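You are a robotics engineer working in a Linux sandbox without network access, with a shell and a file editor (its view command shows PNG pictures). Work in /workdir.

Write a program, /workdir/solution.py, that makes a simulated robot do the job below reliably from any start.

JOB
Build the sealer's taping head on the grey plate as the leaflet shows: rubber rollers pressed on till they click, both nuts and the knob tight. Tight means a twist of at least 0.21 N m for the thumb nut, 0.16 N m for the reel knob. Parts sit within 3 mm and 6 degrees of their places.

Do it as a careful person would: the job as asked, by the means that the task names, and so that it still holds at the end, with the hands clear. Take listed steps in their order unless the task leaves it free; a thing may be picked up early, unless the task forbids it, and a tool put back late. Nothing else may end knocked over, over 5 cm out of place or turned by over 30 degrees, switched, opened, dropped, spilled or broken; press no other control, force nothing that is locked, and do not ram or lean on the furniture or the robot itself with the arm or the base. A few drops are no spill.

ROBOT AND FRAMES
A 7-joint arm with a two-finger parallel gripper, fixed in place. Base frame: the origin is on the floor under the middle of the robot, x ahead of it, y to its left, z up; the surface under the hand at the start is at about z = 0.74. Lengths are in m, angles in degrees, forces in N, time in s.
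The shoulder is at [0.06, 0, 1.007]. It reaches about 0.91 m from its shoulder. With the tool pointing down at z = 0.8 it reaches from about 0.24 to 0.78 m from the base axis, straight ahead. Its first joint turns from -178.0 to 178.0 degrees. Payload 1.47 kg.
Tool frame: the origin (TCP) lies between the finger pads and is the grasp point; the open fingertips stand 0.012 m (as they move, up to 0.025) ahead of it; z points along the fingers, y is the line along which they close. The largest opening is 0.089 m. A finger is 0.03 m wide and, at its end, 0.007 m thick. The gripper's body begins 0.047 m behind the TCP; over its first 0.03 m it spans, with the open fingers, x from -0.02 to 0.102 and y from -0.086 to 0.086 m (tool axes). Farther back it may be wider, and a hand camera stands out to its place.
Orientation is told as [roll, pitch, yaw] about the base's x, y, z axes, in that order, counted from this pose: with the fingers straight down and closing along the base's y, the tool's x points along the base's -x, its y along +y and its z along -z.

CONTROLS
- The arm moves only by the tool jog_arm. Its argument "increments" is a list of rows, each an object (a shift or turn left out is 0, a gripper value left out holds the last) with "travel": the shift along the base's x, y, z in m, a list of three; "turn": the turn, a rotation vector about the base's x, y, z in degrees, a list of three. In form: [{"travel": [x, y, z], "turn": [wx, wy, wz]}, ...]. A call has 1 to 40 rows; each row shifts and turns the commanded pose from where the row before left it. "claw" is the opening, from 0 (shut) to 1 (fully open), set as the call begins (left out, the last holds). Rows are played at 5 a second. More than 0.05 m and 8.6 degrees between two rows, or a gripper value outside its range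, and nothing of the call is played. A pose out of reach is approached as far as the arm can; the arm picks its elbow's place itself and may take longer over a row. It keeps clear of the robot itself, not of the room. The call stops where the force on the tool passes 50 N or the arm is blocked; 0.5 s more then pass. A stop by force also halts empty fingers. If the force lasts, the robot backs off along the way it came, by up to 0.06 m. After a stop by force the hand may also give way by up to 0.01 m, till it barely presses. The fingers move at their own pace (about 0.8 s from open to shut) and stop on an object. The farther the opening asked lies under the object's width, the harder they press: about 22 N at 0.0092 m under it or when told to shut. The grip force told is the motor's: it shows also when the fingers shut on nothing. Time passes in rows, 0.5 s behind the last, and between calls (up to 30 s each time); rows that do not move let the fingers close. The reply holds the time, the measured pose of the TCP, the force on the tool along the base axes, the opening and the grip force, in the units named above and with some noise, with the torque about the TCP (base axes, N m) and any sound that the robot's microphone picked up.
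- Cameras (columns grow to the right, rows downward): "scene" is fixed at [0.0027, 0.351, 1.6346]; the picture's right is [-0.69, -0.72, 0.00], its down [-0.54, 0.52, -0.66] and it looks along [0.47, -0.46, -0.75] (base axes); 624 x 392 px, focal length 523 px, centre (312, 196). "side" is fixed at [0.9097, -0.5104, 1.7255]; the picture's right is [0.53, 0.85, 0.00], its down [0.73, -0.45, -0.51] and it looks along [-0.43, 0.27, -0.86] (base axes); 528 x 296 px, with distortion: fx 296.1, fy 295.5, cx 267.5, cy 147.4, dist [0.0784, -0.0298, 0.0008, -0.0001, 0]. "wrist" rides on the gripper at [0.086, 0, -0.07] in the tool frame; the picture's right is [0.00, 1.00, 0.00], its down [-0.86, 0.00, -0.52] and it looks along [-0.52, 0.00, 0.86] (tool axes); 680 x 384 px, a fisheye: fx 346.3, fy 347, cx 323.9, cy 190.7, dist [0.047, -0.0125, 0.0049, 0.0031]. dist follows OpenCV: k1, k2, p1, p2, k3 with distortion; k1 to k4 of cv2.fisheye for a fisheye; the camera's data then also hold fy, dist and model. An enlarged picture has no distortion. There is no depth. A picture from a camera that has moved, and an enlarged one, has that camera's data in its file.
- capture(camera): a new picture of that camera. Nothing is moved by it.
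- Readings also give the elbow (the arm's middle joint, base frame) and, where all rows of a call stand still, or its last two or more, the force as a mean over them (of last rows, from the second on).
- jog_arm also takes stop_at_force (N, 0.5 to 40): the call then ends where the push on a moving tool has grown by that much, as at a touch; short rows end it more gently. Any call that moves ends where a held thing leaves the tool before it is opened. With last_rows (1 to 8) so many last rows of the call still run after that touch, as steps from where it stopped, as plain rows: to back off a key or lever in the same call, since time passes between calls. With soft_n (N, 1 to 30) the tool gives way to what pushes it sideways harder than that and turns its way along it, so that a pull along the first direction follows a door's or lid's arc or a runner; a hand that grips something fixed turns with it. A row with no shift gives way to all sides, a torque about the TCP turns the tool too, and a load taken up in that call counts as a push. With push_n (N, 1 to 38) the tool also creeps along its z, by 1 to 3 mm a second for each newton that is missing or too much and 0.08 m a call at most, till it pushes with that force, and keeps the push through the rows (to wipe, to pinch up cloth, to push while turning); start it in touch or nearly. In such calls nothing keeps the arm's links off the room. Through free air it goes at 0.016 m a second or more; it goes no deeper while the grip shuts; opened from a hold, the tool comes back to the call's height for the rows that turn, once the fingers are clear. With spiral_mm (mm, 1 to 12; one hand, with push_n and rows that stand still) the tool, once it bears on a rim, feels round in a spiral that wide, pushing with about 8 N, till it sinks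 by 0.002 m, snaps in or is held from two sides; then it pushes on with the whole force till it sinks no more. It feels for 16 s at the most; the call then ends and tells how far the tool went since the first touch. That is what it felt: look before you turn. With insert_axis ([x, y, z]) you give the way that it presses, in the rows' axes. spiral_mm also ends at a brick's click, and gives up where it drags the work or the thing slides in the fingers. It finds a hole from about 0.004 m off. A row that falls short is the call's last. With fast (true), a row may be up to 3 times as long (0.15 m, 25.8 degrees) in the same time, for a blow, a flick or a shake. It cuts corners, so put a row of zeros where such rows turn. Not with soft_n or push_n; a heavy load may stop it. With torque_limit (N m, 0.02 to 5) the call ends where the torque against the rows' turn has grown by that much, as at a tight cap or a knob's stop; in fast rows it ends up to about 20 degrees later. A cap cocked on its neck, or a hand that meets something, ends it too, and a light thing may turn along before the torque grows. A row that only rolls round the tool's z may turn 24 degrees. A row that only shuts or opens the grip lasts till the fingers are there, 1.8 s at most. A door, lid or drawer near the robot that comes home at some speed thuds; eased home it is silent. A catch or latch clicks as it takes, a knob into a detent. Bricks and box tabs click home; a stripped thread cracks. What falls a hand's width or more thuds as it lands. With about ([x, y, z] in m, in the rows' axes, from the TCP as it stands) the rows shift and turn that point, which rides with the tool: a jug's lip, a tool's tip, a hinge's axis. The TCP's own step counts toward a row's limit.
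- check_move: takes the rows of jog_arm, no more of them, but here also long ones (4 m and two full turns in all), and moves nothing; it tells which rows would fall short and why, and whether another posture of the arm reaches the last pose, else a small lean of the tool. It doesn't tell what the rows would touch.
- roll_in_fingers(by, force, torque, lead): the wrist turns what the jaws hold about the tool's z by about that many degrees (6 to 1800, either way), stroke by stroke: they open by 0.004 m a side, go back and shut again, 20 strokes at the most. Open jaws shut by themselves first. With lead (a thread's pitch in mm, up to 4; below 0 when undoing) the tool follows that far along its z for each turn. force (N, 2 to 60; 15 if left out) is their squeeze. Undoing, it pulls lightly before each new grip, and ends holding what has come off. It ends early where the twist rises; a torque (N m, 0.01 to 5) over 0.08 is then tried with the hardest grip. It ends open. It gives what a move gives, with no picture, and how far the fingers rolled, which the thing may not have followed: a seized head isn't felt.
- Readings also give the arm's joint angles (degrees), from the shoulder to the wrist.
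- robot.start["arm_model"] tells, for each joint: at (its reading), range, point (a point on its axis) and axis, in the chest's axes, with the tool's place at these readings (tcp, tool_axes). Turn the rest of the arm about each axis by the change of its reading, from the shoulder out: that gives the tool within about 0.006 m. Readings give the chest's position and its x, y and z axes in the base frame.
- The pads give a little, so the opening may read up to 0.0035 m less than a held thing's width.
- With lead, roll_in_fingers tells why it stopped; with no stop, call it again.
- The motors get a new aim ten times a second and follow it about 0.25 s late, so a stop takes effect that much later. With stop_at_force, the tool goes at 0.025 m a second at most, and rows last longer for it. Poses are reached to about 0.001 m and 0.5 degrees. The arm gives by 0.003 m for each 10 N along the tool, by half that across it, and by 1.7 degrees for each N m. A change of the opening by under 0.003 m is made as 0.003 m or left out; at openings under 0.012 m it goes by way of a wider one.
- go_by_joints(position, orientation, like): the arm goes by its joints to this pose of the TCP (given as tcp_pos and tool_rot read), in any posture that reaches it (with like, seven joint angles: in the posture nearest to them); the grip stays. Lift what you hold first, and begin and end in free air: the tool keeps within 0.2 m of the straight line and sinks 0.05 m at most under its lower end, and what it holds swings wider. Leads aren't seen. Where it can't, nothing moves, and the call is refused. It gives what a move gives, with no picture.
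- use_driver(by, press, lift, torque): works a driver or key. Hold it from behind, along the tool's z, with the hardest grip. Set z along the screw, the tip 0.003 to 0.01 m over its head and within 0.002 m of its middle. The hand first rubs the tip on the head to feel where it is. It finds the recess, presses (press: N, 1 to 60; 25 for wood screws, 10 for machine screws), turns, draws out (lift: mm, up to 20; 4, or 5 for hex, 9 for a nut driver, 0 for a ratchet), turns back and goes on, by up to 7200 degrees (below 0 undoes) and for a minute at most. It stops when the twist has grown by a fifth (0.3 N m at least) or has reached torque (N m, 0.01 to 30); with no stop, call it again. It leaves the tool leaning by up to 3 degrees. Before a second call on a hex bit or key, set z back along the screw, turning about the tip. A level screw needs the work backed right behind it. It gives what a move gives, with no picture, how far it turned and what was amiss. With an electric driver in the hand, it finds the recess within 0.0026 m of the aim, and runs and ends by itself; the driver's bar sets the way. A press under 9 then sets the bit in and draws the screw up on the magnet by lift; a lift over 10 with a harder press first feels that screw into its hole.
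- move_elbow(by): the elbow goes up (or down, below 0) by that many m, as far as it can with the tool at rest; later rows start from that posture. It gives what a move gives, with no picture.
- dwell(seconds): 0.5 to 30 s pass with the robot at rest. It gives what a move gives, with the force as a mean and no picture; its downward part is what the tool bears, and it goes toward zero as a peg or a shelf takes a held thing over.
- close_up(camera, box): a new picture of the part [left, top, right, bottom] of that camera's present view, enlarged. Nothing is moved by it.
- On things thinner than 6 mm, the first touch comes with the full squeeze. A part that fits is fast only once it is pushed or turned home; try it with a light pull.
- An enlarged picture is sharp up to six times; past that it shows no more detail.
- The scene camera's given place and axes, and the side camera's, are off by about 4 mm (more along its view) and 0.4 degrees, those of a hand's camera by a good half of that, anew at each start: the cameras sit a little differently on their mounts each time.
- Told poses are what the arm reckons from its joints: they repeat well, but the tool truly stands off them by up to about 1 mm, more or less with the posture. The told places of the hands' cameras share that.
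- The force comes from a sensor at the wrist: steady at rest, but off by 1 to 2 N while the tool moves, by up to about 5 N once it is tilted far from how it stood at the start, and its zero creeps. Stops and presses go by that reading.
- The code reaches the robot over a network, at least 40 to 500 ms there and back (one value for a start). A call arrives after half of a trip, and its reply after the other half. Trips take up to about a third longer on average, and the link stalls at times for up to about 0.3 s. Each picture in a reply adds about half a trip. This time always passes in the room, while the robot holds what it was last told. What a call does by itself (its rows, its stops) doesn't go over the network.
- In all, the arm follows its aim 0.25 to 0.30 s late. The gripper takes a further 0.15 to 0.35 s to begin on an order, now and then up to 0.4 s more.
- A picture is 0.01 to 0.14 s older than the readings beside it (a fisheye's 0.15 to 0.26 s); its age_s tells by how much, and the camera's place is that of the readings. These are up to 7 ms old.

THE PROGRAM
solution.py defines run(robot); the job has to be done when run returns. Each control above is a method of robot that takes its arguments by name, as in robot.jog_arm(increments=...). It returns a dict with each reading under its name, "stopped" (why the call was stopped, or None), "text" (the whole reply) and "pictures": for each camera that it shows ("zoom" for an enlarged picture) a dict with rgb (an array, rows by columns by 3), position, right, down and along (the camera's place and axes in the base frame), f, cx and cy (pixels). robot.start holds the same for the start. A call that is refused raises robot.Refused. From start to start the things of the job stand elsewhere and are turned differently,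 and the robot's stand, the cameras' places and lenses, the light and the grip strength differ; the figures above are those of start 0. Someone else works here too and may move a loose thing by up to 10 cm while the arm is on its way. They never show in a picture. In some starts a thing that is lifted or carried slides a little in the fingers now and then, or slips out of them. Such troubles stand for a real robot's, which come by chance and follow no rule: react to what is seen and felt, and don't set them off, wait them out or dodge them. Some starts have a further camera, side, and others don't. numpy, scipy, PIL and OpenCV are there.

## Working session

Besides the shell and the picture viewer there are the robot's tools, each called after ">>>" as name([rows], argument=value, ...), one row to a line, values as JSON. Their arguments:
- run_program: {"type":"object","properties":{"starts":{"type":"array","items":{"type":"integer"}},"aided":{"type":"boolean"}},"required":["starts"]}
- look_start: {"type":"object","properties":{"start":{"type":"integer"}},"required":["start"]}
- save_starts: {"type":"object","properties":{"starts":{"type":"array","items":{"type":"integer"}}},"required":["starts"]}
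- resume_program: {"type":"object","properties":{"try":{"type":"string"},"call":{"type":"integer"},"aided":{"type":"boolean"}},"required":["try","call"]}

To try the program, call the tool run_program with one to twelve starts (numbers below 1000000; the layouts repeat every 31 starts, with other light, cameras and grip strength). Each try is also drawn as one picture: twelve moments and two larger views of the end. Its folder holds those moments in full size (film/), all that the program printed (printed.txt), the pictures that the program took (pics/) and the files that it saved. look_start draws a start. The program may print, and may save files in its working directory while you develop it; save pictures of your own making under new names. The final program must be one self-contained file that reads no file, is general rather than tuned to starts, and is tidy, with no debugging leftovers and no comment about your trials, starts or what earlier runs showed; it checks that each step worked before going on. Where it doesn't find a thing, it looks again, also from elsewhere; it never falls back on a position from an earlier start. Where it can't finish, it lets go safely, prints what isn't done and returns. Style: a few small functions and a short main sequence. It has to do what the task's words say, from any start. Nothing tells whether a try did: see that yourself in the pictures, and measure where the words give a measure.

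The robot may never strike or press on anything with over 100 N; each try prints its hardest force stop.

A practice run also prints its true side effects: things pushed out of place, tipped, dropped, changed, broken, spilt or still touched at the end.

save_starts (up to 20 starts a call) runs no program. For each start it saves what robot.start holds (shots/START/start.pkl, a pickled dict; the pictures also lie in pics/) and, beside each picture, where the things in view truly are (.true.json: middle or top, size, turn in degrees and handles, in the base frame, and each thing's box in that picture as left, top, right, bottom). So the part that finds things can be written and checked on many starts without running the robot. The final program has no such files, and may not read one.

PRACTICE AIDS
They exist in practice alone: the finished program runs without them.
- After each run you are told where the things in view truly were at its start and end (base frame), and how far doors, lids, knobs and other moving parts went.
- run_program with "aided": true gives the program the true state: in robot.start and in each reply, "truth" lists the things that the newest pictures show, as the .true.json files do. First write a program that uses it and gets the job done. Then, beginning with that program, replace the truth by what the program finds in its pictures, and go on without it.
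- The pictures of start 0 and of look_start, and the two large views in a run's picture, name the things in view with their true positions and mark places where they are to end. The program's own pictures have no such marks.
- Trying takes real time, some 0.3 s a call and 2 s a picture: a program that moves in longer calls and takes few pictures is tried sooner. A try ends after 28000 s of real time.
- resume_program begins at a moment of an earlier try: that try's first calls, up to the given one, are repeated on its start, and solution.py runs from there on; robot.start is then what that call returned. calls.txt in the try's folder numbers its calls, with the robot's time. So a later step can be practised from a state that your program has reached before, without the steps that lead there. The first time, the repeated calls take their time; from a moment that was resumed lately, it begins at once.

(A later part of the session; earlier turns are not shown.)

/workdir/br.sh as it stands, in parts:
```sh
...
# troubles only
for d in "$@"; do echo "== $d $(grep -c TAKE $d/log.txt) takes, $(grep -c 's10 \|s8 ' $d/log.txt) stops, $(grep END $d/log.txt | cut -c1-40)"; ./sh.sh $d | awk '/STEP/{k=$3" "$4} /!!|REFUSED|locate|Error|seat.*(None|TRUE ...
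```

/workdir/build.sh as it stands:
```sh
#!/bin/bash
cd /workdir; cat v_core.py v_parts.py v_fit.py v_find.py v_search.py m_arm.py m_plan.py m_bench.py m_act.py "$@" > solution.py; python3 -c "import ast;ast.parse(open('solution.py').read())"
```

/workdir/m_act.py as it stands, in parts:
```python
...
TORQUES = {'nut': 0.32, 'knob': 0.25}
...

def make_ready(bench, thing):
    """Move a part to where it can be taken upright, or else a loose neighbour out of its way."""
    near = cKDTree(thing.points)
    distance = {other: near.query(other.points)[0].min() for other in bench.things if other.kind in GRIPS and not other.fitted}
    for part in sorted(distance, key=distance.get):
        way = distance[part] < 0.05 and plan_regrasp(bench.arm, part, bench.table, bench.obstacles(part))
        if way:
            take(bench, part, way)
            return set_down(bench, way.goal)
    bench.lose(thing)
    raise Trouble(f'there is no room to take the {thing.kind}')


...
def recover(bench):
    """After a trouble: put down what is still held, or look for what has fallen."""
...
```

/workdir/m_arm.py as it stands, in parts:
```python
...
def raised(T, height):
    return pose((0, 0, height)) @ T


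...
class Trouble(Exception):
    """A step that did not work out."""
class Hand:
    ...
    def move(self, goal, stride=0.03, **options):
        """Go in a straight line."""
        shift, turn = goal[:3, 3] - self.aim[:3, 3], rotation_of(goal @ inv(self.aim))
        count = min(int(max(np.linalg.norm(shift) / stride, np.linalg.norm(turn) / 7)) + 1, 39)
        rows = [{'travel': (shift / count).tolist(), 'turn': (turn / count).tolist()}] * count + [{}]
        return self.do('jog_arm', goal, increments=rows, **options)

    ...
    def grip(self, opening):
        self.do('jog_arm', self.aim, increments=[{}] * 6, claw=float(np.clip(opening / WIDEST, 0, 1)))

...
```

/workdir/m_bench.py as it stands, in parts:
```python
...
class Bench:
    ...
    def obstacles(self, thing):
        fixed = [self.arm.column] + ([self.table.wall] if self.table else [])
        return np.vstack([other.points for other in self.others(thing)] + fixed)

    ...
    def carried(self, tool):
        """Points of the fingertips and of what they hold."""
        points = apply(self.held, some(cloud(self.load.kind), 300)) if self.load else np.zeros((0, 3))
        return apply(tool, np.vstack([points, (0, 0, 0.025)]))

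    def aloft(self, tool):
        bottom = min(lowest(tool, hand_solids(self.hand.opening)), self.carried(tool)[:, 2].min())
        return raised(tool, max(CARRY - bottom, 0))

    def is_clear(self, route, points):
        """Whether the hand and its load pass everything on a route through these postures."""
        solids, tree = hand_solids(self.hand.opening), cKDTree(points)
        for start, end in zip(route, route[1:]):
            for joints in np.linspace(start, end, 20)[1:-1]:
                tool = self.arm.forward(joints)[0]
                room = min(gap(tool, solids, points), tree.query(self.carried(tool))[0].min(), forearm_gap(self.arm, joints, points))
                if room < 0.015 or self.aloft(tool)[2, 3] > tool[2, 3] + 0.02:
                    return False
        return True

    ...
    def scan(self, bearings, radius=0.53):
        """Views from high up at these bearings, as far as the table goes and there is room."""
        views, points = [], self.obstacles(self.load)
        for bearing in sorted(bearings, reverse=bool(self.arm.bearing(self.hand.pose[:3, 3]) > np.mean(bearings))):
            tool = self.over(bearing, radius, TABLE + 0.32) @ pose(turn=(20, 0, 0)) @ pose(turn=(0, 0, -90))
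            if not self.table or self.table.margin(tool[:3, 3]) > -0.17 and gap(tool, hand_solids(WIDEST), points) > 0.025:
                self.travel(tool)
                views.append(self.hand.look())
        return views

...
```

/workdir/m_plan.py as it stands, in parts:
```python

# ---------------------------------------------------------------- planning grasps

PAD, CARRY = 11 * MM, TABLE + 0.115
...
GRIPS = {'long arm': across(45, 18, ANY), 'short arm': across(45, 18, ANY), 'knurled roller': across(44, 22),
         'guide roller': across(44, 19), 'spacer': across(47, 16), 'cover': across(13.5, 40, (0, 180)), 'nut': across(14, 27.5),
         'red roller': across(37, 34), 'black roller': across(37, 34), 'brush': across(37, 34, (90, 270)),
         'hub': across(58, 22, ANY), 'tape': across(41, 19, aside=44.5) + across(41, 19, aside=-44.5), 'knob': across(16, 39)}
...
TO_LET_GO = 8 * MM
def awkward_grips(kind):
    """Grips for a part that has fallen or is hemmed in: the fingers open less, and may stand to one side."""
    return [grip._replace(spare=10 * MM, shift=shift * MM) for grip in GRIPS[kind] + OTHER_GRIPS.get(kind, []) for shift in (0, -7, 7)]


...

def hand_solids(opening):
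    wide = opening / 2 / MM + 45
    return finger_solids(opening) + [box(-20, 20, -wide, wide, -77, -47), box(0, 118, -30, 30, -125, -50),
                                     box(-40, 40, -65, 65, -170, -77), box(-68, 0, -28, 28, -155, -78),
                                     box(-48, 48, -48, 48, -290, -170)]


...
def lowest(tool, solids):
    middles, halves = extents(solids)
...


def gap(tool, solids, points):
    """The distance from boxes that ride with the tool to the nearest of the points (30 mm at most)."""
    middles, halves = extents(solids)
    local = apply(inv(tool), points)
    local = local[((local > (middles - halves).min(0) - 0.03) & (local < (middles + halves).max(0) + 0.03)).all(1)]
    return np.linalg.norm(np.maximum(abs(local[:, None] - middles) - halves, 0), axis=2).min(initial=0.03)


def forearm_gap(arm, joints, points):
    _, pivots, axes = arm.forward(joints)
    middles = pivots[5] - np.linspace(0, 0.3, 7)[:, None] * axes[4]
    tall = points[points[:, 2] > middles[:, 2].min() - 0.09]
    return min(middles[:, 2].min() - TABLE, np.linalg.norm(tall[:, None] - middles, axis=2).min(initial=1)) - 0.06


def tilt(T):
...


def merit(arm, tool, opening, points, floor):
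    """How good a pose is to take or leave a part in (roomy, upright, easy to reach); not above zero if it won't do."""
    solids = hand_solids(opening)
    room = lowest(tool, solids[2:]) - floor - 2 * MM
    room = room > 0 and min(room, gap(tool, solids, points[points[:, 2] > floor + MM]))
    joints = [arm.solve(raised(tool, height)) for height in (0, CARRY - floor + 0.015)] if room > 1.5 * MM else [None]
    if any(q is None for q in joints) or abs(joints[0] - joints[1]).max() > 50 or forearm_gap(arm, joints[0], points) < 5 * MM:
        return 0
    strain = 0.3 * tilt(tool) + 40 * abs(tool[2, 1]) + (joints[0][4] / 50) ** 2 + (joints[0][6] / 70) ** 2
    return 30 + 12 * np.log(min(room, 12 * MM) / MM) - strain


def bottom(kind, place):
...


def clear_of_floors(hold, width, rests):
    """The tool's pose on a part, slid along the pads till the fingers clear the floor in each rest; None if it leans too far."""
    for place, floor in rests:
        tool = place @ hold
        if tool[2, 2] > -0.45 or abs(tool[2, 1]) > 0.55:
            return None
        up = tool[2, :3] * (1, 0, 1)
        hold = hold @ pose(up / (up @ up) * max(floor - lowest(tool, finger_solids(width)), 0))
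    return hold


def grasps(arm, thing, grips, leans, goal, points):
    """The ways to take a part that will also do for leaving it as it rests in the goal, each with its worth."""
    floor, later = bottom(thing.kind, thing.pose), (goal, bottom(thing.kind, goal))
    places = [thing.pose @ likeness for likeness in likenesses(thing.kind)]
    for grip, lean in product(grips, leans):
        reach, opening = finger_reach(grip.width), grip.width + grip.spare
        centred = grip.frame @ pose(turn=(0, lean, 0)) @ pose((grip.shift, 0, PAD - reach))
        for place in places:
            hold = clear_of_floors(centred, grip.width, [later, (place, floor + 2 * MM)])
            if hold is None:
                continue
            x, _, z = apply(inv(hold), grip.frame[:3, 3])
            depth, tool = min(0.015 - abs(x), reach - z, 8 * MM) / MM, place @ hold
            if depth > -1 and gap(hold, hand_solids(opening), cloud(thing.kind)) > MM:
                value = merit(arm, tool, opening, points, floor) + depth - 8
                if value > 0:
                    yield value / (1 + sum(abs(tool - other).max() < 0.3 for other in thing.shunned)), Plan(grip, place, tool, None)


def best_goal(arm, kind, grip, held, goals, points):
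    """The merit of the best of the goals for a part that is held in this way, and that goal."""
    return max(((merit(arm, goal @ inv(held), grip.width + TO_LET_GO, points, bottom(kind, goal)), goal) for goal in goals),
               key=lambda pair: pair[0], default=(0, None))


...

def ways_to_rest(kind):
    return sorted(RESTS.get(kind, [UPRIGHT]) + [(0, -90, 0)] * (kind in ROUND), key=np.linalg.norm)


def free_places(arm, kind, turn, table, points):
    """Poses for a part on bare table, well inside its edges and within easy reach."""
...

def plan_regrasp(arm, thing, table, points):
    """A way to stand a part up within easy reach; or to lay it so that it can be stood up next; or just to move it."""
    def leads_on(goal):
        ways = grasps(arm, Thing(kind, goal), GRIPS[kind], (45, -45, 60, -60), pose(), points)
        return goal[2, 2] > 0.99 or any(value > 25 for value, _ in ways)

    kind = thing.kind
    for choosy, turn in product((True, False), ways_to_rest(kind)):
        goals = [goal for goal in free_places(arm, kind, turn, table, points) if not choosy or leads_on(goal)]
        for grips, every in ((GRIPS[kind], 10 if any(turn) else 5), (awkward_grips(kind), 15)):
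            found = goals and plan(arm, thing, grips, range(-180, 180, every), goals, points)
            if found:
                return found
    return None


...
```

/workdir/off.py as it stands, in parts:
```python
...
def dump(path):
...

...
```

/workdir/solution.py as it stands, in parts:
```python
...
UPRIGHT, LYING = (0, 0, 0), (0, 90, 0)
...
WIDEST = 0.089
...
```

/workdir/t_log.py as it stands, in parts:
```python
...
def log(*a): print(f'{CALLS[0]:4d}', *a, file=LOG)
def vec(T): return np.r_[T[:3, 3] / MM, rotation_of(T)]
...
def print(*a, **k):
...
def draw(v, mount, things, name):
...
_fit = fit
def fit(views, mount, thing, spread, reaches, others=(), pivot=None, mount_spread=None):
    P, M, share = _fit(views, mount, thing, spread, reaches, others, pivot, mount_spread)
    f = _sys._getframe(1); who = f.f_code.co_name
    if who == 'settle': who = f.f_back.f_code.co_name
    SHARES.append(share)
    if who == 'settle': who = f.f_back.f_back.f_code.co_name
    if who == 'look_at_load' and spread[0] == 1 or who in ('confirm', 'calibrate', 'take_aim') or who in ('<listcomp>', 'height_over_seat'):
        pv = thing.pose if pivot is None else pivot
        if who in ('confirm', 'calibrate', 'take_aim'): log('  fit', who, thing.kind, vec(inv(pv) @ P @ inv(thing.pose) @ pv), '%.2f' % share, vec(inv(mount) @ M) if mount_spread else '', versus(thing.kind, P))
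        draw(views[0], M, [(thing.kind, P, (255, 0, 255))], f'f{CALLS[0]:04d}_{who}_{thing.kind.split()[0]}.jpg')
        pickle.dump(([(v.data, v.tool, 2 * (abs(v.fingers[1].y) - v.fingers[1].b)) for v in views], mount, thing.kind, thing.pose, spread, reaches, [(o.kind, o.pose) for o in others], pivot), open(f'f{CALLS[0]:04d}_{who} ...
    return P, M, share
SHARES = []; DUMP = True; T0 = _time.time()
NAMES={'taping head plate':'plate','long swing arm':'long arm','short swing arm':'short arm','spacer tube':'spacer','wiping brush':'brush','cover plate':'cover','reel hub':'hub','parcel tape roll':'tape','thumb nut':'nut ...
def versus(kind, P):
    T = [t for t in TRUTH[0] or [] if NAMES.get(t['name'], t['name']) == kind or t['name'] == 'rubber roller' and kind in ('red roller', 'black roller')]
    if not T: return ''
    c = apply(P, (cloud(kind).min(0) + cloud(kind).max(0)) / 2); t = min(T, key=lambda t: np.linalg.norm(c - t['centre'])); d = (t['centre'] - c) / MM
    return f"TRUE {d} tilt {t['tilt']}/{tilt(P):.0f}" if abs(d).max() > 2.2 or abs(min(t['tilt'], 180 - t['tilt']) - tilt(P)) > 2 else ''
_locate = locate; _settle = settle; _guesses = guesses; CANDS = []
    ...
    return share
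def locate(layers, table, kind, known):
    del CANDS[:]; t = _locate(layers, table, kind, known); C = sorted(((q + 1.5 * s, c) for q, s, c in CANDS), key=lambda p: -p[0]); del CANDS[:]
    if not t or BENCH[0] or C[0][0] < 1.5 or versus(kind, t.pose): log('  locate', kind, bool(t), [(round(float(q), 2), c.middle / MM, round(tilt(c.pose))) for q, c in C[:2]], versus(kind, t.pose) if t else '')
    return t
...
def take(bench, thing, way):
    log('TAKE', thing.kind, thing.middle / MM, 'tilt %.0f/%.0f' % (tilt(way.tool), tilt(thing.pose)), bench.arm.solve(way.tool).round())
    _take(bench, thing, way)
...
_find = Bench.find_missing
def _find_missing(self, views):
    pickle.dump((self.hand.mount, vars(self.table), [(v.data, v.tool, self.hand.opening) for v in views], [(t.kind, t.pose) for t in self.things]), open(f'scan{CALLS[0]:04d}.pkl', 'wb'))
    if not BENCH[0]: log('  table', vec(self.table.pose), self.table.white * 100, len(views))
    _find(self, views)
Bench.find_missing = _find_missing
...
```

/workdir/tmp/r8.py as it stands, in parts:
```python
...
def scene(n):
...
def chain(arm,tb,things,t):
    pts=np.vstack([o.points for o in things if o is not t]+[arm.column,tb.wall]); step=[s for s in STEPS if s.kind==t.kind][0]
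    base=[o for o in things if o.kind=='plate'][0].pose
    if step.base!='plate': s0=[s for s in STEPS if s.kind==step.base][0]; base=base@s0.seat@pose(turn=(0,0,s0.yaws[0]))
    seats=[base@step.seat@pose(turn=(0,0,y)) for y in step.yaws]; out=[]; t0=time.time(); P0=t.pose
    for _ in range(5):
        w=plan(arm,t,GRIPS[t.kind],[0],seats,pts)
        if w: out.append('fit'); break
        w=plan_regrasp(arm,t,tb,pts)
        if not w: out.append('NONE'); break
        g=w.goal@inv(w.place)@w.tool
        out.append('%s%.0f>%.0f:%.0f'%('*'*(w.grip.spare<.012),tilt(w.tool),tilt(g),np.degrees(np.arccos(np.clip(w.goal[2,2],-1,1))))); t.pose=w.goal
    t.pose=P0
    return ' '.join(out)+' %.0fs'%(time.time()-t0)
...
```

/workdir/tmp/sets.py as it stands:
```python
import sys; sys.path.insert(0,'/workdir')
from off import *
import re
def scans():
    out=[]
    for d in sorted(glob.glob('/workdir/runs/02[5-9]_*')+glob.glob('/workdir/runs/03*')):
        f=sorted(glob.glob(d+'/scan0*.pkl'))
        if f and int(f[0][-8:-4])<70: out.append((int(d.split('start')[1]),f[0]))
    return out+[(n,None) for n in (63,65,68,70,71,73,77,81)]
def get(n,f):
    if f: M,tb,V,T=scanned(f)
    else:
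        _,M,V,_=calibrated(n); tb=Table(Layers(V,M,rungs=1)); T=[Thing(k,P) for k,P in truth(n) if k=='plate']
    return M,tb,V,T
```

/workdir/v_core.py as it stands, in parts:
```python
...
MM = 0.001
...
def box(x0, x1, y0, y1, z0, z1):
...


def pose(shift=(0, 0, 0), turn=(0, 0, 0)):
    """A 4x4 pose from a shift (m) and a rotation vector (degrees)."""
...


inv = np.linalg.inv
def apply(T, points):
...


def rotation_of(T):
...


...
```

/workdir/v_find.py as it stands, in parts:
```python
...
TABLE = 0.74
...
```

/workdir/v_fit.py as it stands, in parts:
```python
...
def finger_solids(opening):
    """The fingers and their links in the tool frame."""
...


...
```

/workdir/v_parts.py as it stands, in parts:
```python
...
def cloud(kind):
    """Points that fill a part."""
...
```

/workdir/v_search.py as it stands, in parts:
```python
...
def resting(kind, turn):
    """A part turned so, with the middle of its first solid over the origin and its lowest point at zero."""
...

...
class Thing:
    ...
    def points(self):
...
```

```bash
cd /workdir; python3 - <<'E'
def sub(f,a,b):
    s=open(f).read(); assert a in s,(f,a[:50]); open(f,'w').write(s.replace(a,b))
def between(f,a,b,new):
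    s=open(f).read(); i=s.index(a); j=s.index(b,i) if b else len(s); open(f,'w').write(s[:i]+new+s[j:])
between('m_plan.py',"def hand_solids","def forearm_gap",'''@cache
def hand_boxes(opening):
    """Middles and half sizes of boxes around the hand, in the tool frame; the first two are the fingertips."""
    wide = opening / 2 / MM + 45
    solids = finger_solids(opening) + [box(-20, 20, -wide, wide, -77, -47), box(0, 118, -30, 30, -125, -50),
                                       box(-40, 40, -65, 65, -170, -77), box(-68, 0, -28, 28, -155, -78),
                                       box(-48, 48, -48, 48, -290, -170)]
    return np.array([[(s.x, s.y, (s.z0 + s.z1) / 2), (s.a, s.b, (s.z1 - s.z0) / 2)] for s in solids]).transpose(1, 0, 2)


def undersides(tool, opening):
    """How low each of the hand's boxes comes."""
    middles, halves = hand_boxes(opening)
    return apply(tool, middles)[:, 2] - halves @ abs(tool[2, :3])


def gap(tool, opening, points):
    """The distance from the hand to the nearest of the points (30 mm at most)."""
    middles, halves = hand_boxes(opening)
    local = apply(inv(tool), points)
    local = local[((local > (middles - halves).min(0) - 0.03) & (local < (middles + halves).max(0) + 0.03)).all(1)]
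    return np.linalg.norm(np.maximum(abs(local[:, None] - middles) - halves, 0), axis=2).min(initial=0.03)


''')
sub('m_plan.py','''    solids = hand_solids(opening)
    room = lowest(tool, solids[2:]) - floor - 2 * MM
    room = room > 0 and min(room, gap(tool, solids, points[points[:, 2] > floor + MM]))
''','''    room = undersides(tool, opening)[2:].min() - floor - 2 * MM
    room = room > 0 and min(room, gap(tool, opening, points[points[:, 2] > floor + MM]))
''')
sub('m_plan.py','''        hold = hold @ pose(up / (up @ up) * max(floor - lowest(tool, finger_solids(width)), 0))
    return hold
''','''        hold = hold @ pose(up / (up @ up) * max(floor - undersides(tool, width)[:2].min(), 0))
    return hold if all(undersides(place @ hold, width)[2:].min() > floor + 4 * MM for place, floor in rests) else None
''')
sub('m_plan.py',"gap(hold, hand_solids(opening), cloud(thing.kind))","gap(hold, opening, cloud(thing.kind))")
between('m_plan.py',"def best_goal","def ways_to_rest",'''def best_goal(arm, kind, grip, held, goals, points, suits=lambda index: True):
    """The merit of the best suitable goal for a part that is held in this way, and that goal."""
    values = [merit(arm, goal @ inv(held), grip.width + TO_LET_GO, points, bottom(kind, goal)) for goal in goals]
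    return next(((values[k], goals[k]) for k in np.argsort(values)[::-1] if values[k] > 0 and suits(k)), (0, None))


def plan(arm, thing, grips, leans, goals, points, suits=lambda index: True):
    """The best way to take a part and bring it to one of the goals, or None."""
    ways = sorted(grasps(arm, thing, grips, leans, goals[0], points), key=lambda pair: -pair[0]) if goals else []
    found, record = None, 0
    for value, way in ways[:30]:
        if value > record + 2:
            other, goal = best_goal(arm, thing.kind, way.grip, inv(way.tool) @ way.place, goals, points, suits)
            if min(value, other) > record:
                found, record = way._replace(goal=goal), min(value, other)
    return found


''')
between('m_plan.py',"def plan_regrasp(","# ------------",'''def plan_regrasp(arm, thing, table, points, seats):
    """A way to stand a part up ready for its seat; or to lay it so that it can be stood up next; or just to move it."""
    def leads_on(goal):
        moved = Thing(kind, goal)
        if goal[2, 2] > 0.99:
            return not seats or plan(arm, moved, GRIPS[kind], [0], seats, points)
        return any(value > 25 for value, _ in grasps(arm, moved, GRIPS[kind], (30, -30, 60, -60), pose(), points))

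    kind = thing.kind
    for choosy, turn in product((True, False), ways_to_rest(kind)):
        goals = free_places(arm, kind, turn, table, points)
        suits = cache(lambda index: not choosy or leads_on(goals[index]))
        for grips, every in ((GRIPS[kind], 10 if any(turn) else 5), (awkward_grips(kind), 15)):
            found = plan(arm, thing, grips, range(-180, 180, every), goals, points, suits)
            if found:
                return found
    return None


''')
sub('m_bench.py',"bottom = min(lowest(tool, hand_solids(self.hand.opening)), self.carried(tool)[:, 2].min())\n        return raised(tool, max(CARRY - bottom, 0))",
 "lowest = min(undersides(tool, self.hand.opening).min(), self.carried(tool)[:, 2].min())\n        return raised(tool, max(CARRY - lowest, 0))")
sub('m_bench.py',"solids, tree = hand_solids(self.hand.opening), cKDTree(points)","opening, tree = self.hand.opening, cKDTree(points)")
sub('m_bench.py',"gap(tool, solids, points)","gap(tool, opening, points)")
sub('m_bench.py',"gap(tool, hand_solids(WIDEST), points)","gap(tool, WIDEST, points)")
sub('m_act.py',"def make_ready(bench, thing):","def make_ready(bench, thing, seats):")
sub('m_act.py',"plan_regrasp(bench.arm, part, bench.table, bench.obstacles(part))","plan_regrasp(bench.arm, part, bench.table, bench.obstacles(part), seats * (part is thing))")
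sub('m_act.py',"make_ready(bench, thing)\n","make_ready(bench, thing, seats)\n")
sub('tmp/r8.py',"plan_regrasp(arm,t,tb,pts)","plan_regrasp(arm,t,tb,pts,seats)")
E
grep -n "hand_solids\|lowest(\|ranked_grasps" *.py | grep -v "^t_e\|^solution"; cd tmp; time python3 r8.py 2 5 9 12
```

```text
multiprocessing.pool.RemoteTraceback: 
"""
Traceback (most recent call last):
  File "/workdir/tmp/r8.py", line 27, in work
    t=[o for o in things if o.kind==kind][0]; P0=t.pose; tree=cKDTree(np.vstack([o.points for o in things if o is not t]))
      ~~~~~~~~~~~~~~~~~~~~~~~~~~~~~~~~~~~^^^
IndexError: list index out of range
"""

The above exception was the direct cause of the following exception:

Traceback (most recent call last):
  File "/workdir/tmp/r8.py", line 36, in <module>
    if __name__=='__main__': print('\n'.join(Pool(2).map(work,[int(a) for a in sys.argv[1:]],1)))
                                             ~~~~~~~~~~~^^^^^^^^^^^^^^^^^^^^^^^^^^^^^^^^^^^^^^^
IndexError: list index out of range

real	3m6.272s
user	5m57.878s
sys	0m0.705s
```

```bash
cd /workdir/tmp; sed -i "s/        t=\[o for o in things if o.kind==kind\]\[0\]; P0/        if not any(o.kind==kind for o in things): continue\n&/" r8.py; time python3 r8.py 2 5 12 13
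```

```text
== 2
  nut (0, 90, 0) r0.50 gap71: 30>60:0 fit 3s
  nut (180, 0, 0) r0.43 gap94: *60>30:90 60>30:0 fit 9s
  knob (0, 90, 0) r0.50 gap21: 33>60:0 fit 4s
  knob (180, 0, 0) r0.56 gap65: 60>30:90 30>60:0 fit 11s
  brush (-90, 0, 0) r0.47 gap5: *0>0:90 30>60:0 fit 11s
  brush (90, 0, 0) r0.47 gap16: 30>60:0 fit 2s
  brush (0, 90, 0) r0.44 gap17: *0>0:90 *30>60:0 fit 35s
  short arm (92, 0, 0) r0.52 gap51: 35>60:0 fit 3s
  short arm (-92, 0, 0) r0.52 gap31: 32>60:0 fit 5s
  spacer (0, 90, 0) r0.61 gap33: *33>60:0 fit 13s
  cover (0, 0, 0) r0.34 gap11: fit 0s
== 5
  nut (0, 90, 0) r0.72 gap95: 30>60:0 fit 4s
  nut (180, 0, 0) r0.77 gap58: *60>30:90 30>60:0 fit 9s
  knob (0, 90, 0) r0.81 gap46: 30>30:90 60>30:0 fit 16s
  knob (180, 0, 0) r0.91 gap80: NONE 61s
  brush (-90, 0, 0) r0.36 gap40: 30>60:0 fit 2s
  brush (90, 0, 0) r0.35 gap51: 30>60:0 fit 2s
  brush (0, 90, 0) r0.38 gap4: *0>0:90 *30>60:0 fit 36s
  short arm (92, 0, 0) r0.44 gap16: 35>60:0 fit 3s
  short arm (-92, 0, 0) r0.41 gap23: 32>60:0 fit 4s
  spacer (0, 90, 0) r0.82 gap11: NONE 42s
  cover (0, 0, 0) r0.46 gap2: fit 0s
== 12
  nut (0, 90, 0) r0.42 gap43: 30>60:0 fit 4s
  nut (180, 0, 0) r0.42 gap15: *60>30:90 60>30:0 fit 10s
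  knob (0, 90, 0) r0.67 gap61: 0>0:90 60>30:0 fit 12s
  knob (180, 0, 0) r0.58 gap113: 60>30:90 33>60:0 fit 9s
  brush (-90, 0, 0) r0.31 gap33: 50>40:0 fit 4s
  brush (90, 0, 0) r0.30 gap30: 0>0:90 30>60:0 fit 7s
  brush (0, 90, 0) r0.36 gap24: *30>60:90 30>60:0 fit 9s
  short arm (92, 0, 0) r0.25 gap43: 18>18:92 32>60:0 fit 9s
  short arm (-92, 0, 0) r0.34 gap3: 32>60:0 fit 2s
  spacer (0, 90, 0) r0.44 gap3: 18>10:90 30>60:0 fit 15s
  cover (0, 0, 0) r0.38 gap7: fit 0s
== 13
  nut (0, 90, 0) r0.74 gap40: 18>10:90 33>60:0 fit 4s
  nut (180, 0, 0) r0.56 gap39: *60>30:90 30>60:0 fit 3s
  knob (0, 90, 0) r0.70 gap20: 0>0:90 33>60:0 fit 3s
  knob (180, 0, 0) r0.64 gap38: 60>30:90 33>60:0 fit 3s
  brush (-90, 0, 0) r0.36 gap41: 30>60:0 fit 1s
  brush (90, 0, 0) r0.32 gap51: 0>0:90 30>60:0 fit 2s
  brush (0, 90, 0) r0.38 gap16: *30>60:0 fit 1s
  short arm (92, 0, 0) r0.70 gap87: 2>2:92 32>60:0 fit 3s
  short arm (-92, 0, 0) r0.57 gap45: 32>60:0 fit 1s
  spacer (0, 90, 0) r0.33 gap32: 47>45:0 fit 7s
  cover (0, 0, 0) r0.29 gap12: fit 0s
real	3m27.537s
user	6m42.404s
sys	0m0.618s
```

```bash
cd /workdir/tmp; cat > r10.py <<'E'
from r8 import *
def work(a):
    kind,turn,r=a; arm,tb,things=scene(5); t=[o for o in things if o.kind==kind][0]; things=[o for o in things if o is t or o.kind=='plate']; out=[]
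    for yaw in (0,30,60,90):
        t.pose=pose((*arm.shoulder[:2],TABLE),(0,0,-50))@pose((r,0,0),(0,0,yaw))@resting(kind,turn); out.append(chain(arm,tb,things,t))
        if turn==OVERTURNED: break
    return f'{kind} {r}: '+' | '.join(out)
print('\n'.join(Pool(2).map(work,[('spacer',LYING,.78),('spacer',LYING,.82),('red roller',LYING,.82),('spacer',LYING,.86),('nut',OVERTURNED,.82),('nut',OVERTURNED,.87),('nut',UPRIGHT,.88),('nut',UPRIGHT,.9)],1)))
E
time python3 r10.py
```

```text
spacer 0.78: 45>45:0 fit 3s | 30>60:0 fit 3s | 45>45:0 fit 3s | 15>0:90 45>45:0 fit 4s
spacer 0.82: 45>45:0 fit 3s | 30>60:0 fit 3s | 47>45:0 fit 3s | *30>30:90 30>60:0 fit 7s
red roller 0.82: 55>35:0 fit 2s | 30>60:0 fit 1s | 33>60:0 fit 1s | *41>60:0 fit 2s
spacer 0.86: 45>45:0 fit 3s | 45>45:0 fit 3s | NONE 18s | *45>0:90 30>60:0 fit 8s
nut 0.82: *60>30:90 60>30:0 fit 2s
nut 0.87: *60>30:90 60>30:0 fit 2s
nut 0.88: 50>50:0 fit 8s | 50>50:0 fit 8s | 50>50:0 fit 7s | 50>50:0 fit 8s
nut 0.9: NONE 51s | NONE 52s | NONE 50s | NONE 48s
real	4m10.755s
user	4m58.543s
sys	0m0.241s
```

```bash
cd /workdir; python3 - <<'E'
def sub(f,a,b):
    s=open(f).read(); assert a in s,(f,a[:50]); open(f,'w').write(s.replace(a,b))
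def between(f,a,b,new):
    s=open(f).read(); i=s.index(a); j=s.index(b,i) if b else len(s); open(f,'w').write(s[:i]+new+s[j:])
between('t_log.py',"def fit(views","SHARES = []",'''def fit(views, mount, thing, spread, reaches, others=(), pivot=None, mount_spread=None):
    P, M, share = _fit(views, mount, thing, spread, reaches, others, pivot, mount_spread)
    f = _sys._getframe(1); who = f.f_code.co_name
    if who == 'settle' and f.f_back.f_back.f_code.co_name == 'fitted' and FIRST: who = 'confirm'; del FIRST[:]
    SHARES.append(share)
    if who == 'look_at_load' and spread[0] == 1 or who in ('confirm', 'calibrate', 'take_aim', 'height_over_seat'):
        pv = thing.pose if pivot is None else pivot
        if who in ('calibrate', 'take_aim'): log('  fit', who, thing.kind, vec(inv(pv) @ P @ inv(thing.pose) @ pv), '%.2f' % share, vec(inv(mount) @ M) if mount_spread else '', versus(thing.kind, P))
        draw(views[0], M, [(thing.kind, P, (255, 0, 255))], f'f{CALLS[0]:04d}_{who}_{thing.kind.split()[0]}.jpg')
        pickle.dump(([(v.data, v.tool, 2 * (abs(v.fingers[1].y) - v.fingers[1].b)) for v in views], mount, thing.kind, thing.pose, spread, reaches, [(o.kind, o.pose) for o in others], pivot), open(f'f{CALLS[0]:04d}_{who}_{thing.kind.split()[0]}.pkl', 'wb')) if DUMP else 0
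    return P, M, share
FIRST = []; _confirm = confirm
def confirm(bench, thing, reaches):
    FIRST.append(1); n, m, P = len(SHARES), thing.middle, thing.pose; del CANDS[:]
    try: return _confirm(bench, thing, reaches)
    finally:
        S = SHARES[n:n + 20 if SHARES[n] < .6 else n + 2]; S = S if thing.kind in TORQUES and len(S) in (2, 20) else S[:19] + [0] if len(S) > 2 else S[:1] + [0]
        log('  conf', thing.kind, (thing.middle - m) / MM, rotation_of(thing.pose @ inv(P)), '%.2f' % S[0], 'multi %.2f' % max(S[1:-1]) if len(S) > 2 else '', 'flip %.2f' % S[-1] if S[-1] else '', versus(thing.kind, thing.pose))
''')
sub('t_log.py',"def locate(layers, table, kind, known):\n    del CANDS[:]; t = _locate(layers, table, kind, known)","def locate(layers, table, kind, *a):\n    del CANDS[:]; t = _locate(layers, table, kind, *a)")
sub('t_log.py',"def _find_missing(self, views):","def _find_missing(self, views, **k):"); sub('t_log.py',"    _find(self, views)","    _find(self, views, **k)")
sub('t_log.py',"""abs(min(t['tilt'], 180 - t['tilt']) - tilt(P)) > 2 else ''""","""abs(min(t['tilt'], 180 - t['tilt']) - tilt(P)) > 2 or kind in TORQUES and (t['tilt'] > 135) != (P[2, 2] < -.7) else ''""")
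sub('t_log.py',"abs(d).max() > 2.2","abs(d).max() > 3")
sub('t_log.py',"'tilt %.0f/%.0f' % (tilt(way.tool), tilt(thing.pose)),","'tilt %.0f/%.0f' % (tilt(way.tool), np.degrees(np.arccos(thing.pose[2, 2].clip(-1, 1)))), '>%.0f/%.0f' % (tilt(way.goal @ inv(way.place) @ way.tool), tilt(way.goal)), 'awk%.0f' % (way.grip.width / MM) if way.grip.spare < .012 else '',")
E
cat > t_drop.py <<'E'


import os
START = int(os.getcwd().split('start')[-1]); RNG = np.random.default_rng(START); DROPPED = set()
_take2 = take
def take(bench, thing, way):
    _take2(bench, thing, way); h = bench.hand
    if START % 31 in (11, 15) or id(thing) in DROPPED or thing.kind in DROPPED or tilt(way.tool) > 5: return
    DROPPED.add(thing.kind)
    if RNG.random() < (.85 if thing.kind in ('nut', 'knob', 'brush', 'short arm') else .15):
        a, lean, z = RNG.uniform(0, 6.3), RNG.uniform(4, 14), RNG.uniform(.05, .1)
        h.move(raised(h.aim, z)); h.move(h.aim @ pose(turn=(lean * np.cos(a), lean * np.sin(a), 0))); h.grip(way.grip.width + .008); h.grip(way.grip.width + .02); h.move(raised(h.aim, .02)); h.grip(0)
        raise Trouble('DROP %s from %.0f' % (thing.kind, z * 1e3))
_keep = keep_trying
def keep_trying(bench, action, tries):
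    ok = _keep(bench, action, tries)
    if not ok and tries > 5: log('!! GAVE UP'); _keep(bench, lambda: recover(bench), 2)
    return ok or tries > 5
E
./build.sh t_log.py t_drop.py; sed -i 's/seat.\*(None|TRUE)/seat.*(None|TRUE)|conf.*(multi|TRUE)|TAKE.*(awk|\\\/[1-9])/' br.sh; cat br.sh
```

```text
#!/bin/bash
# troubles only
for d in "$@"; do echo "== $d $(grep -c TAKE $d/log.txt) takes, $(grep -c 's10 \|s8 ' $d/log.txt) stops, $(grep END $d/log.txt | cut -c1-40)"; ./sh.sh $d | awk '/STEP/{k=$3" "$4} /!!|REFUSED|locate|Error|seat.*(None|TRUE)|conf.*(multi|TRUE)|TAKE.*(awk|\/[1-9])/{print substr($0,1,150) " <" k ">"}'; done
```

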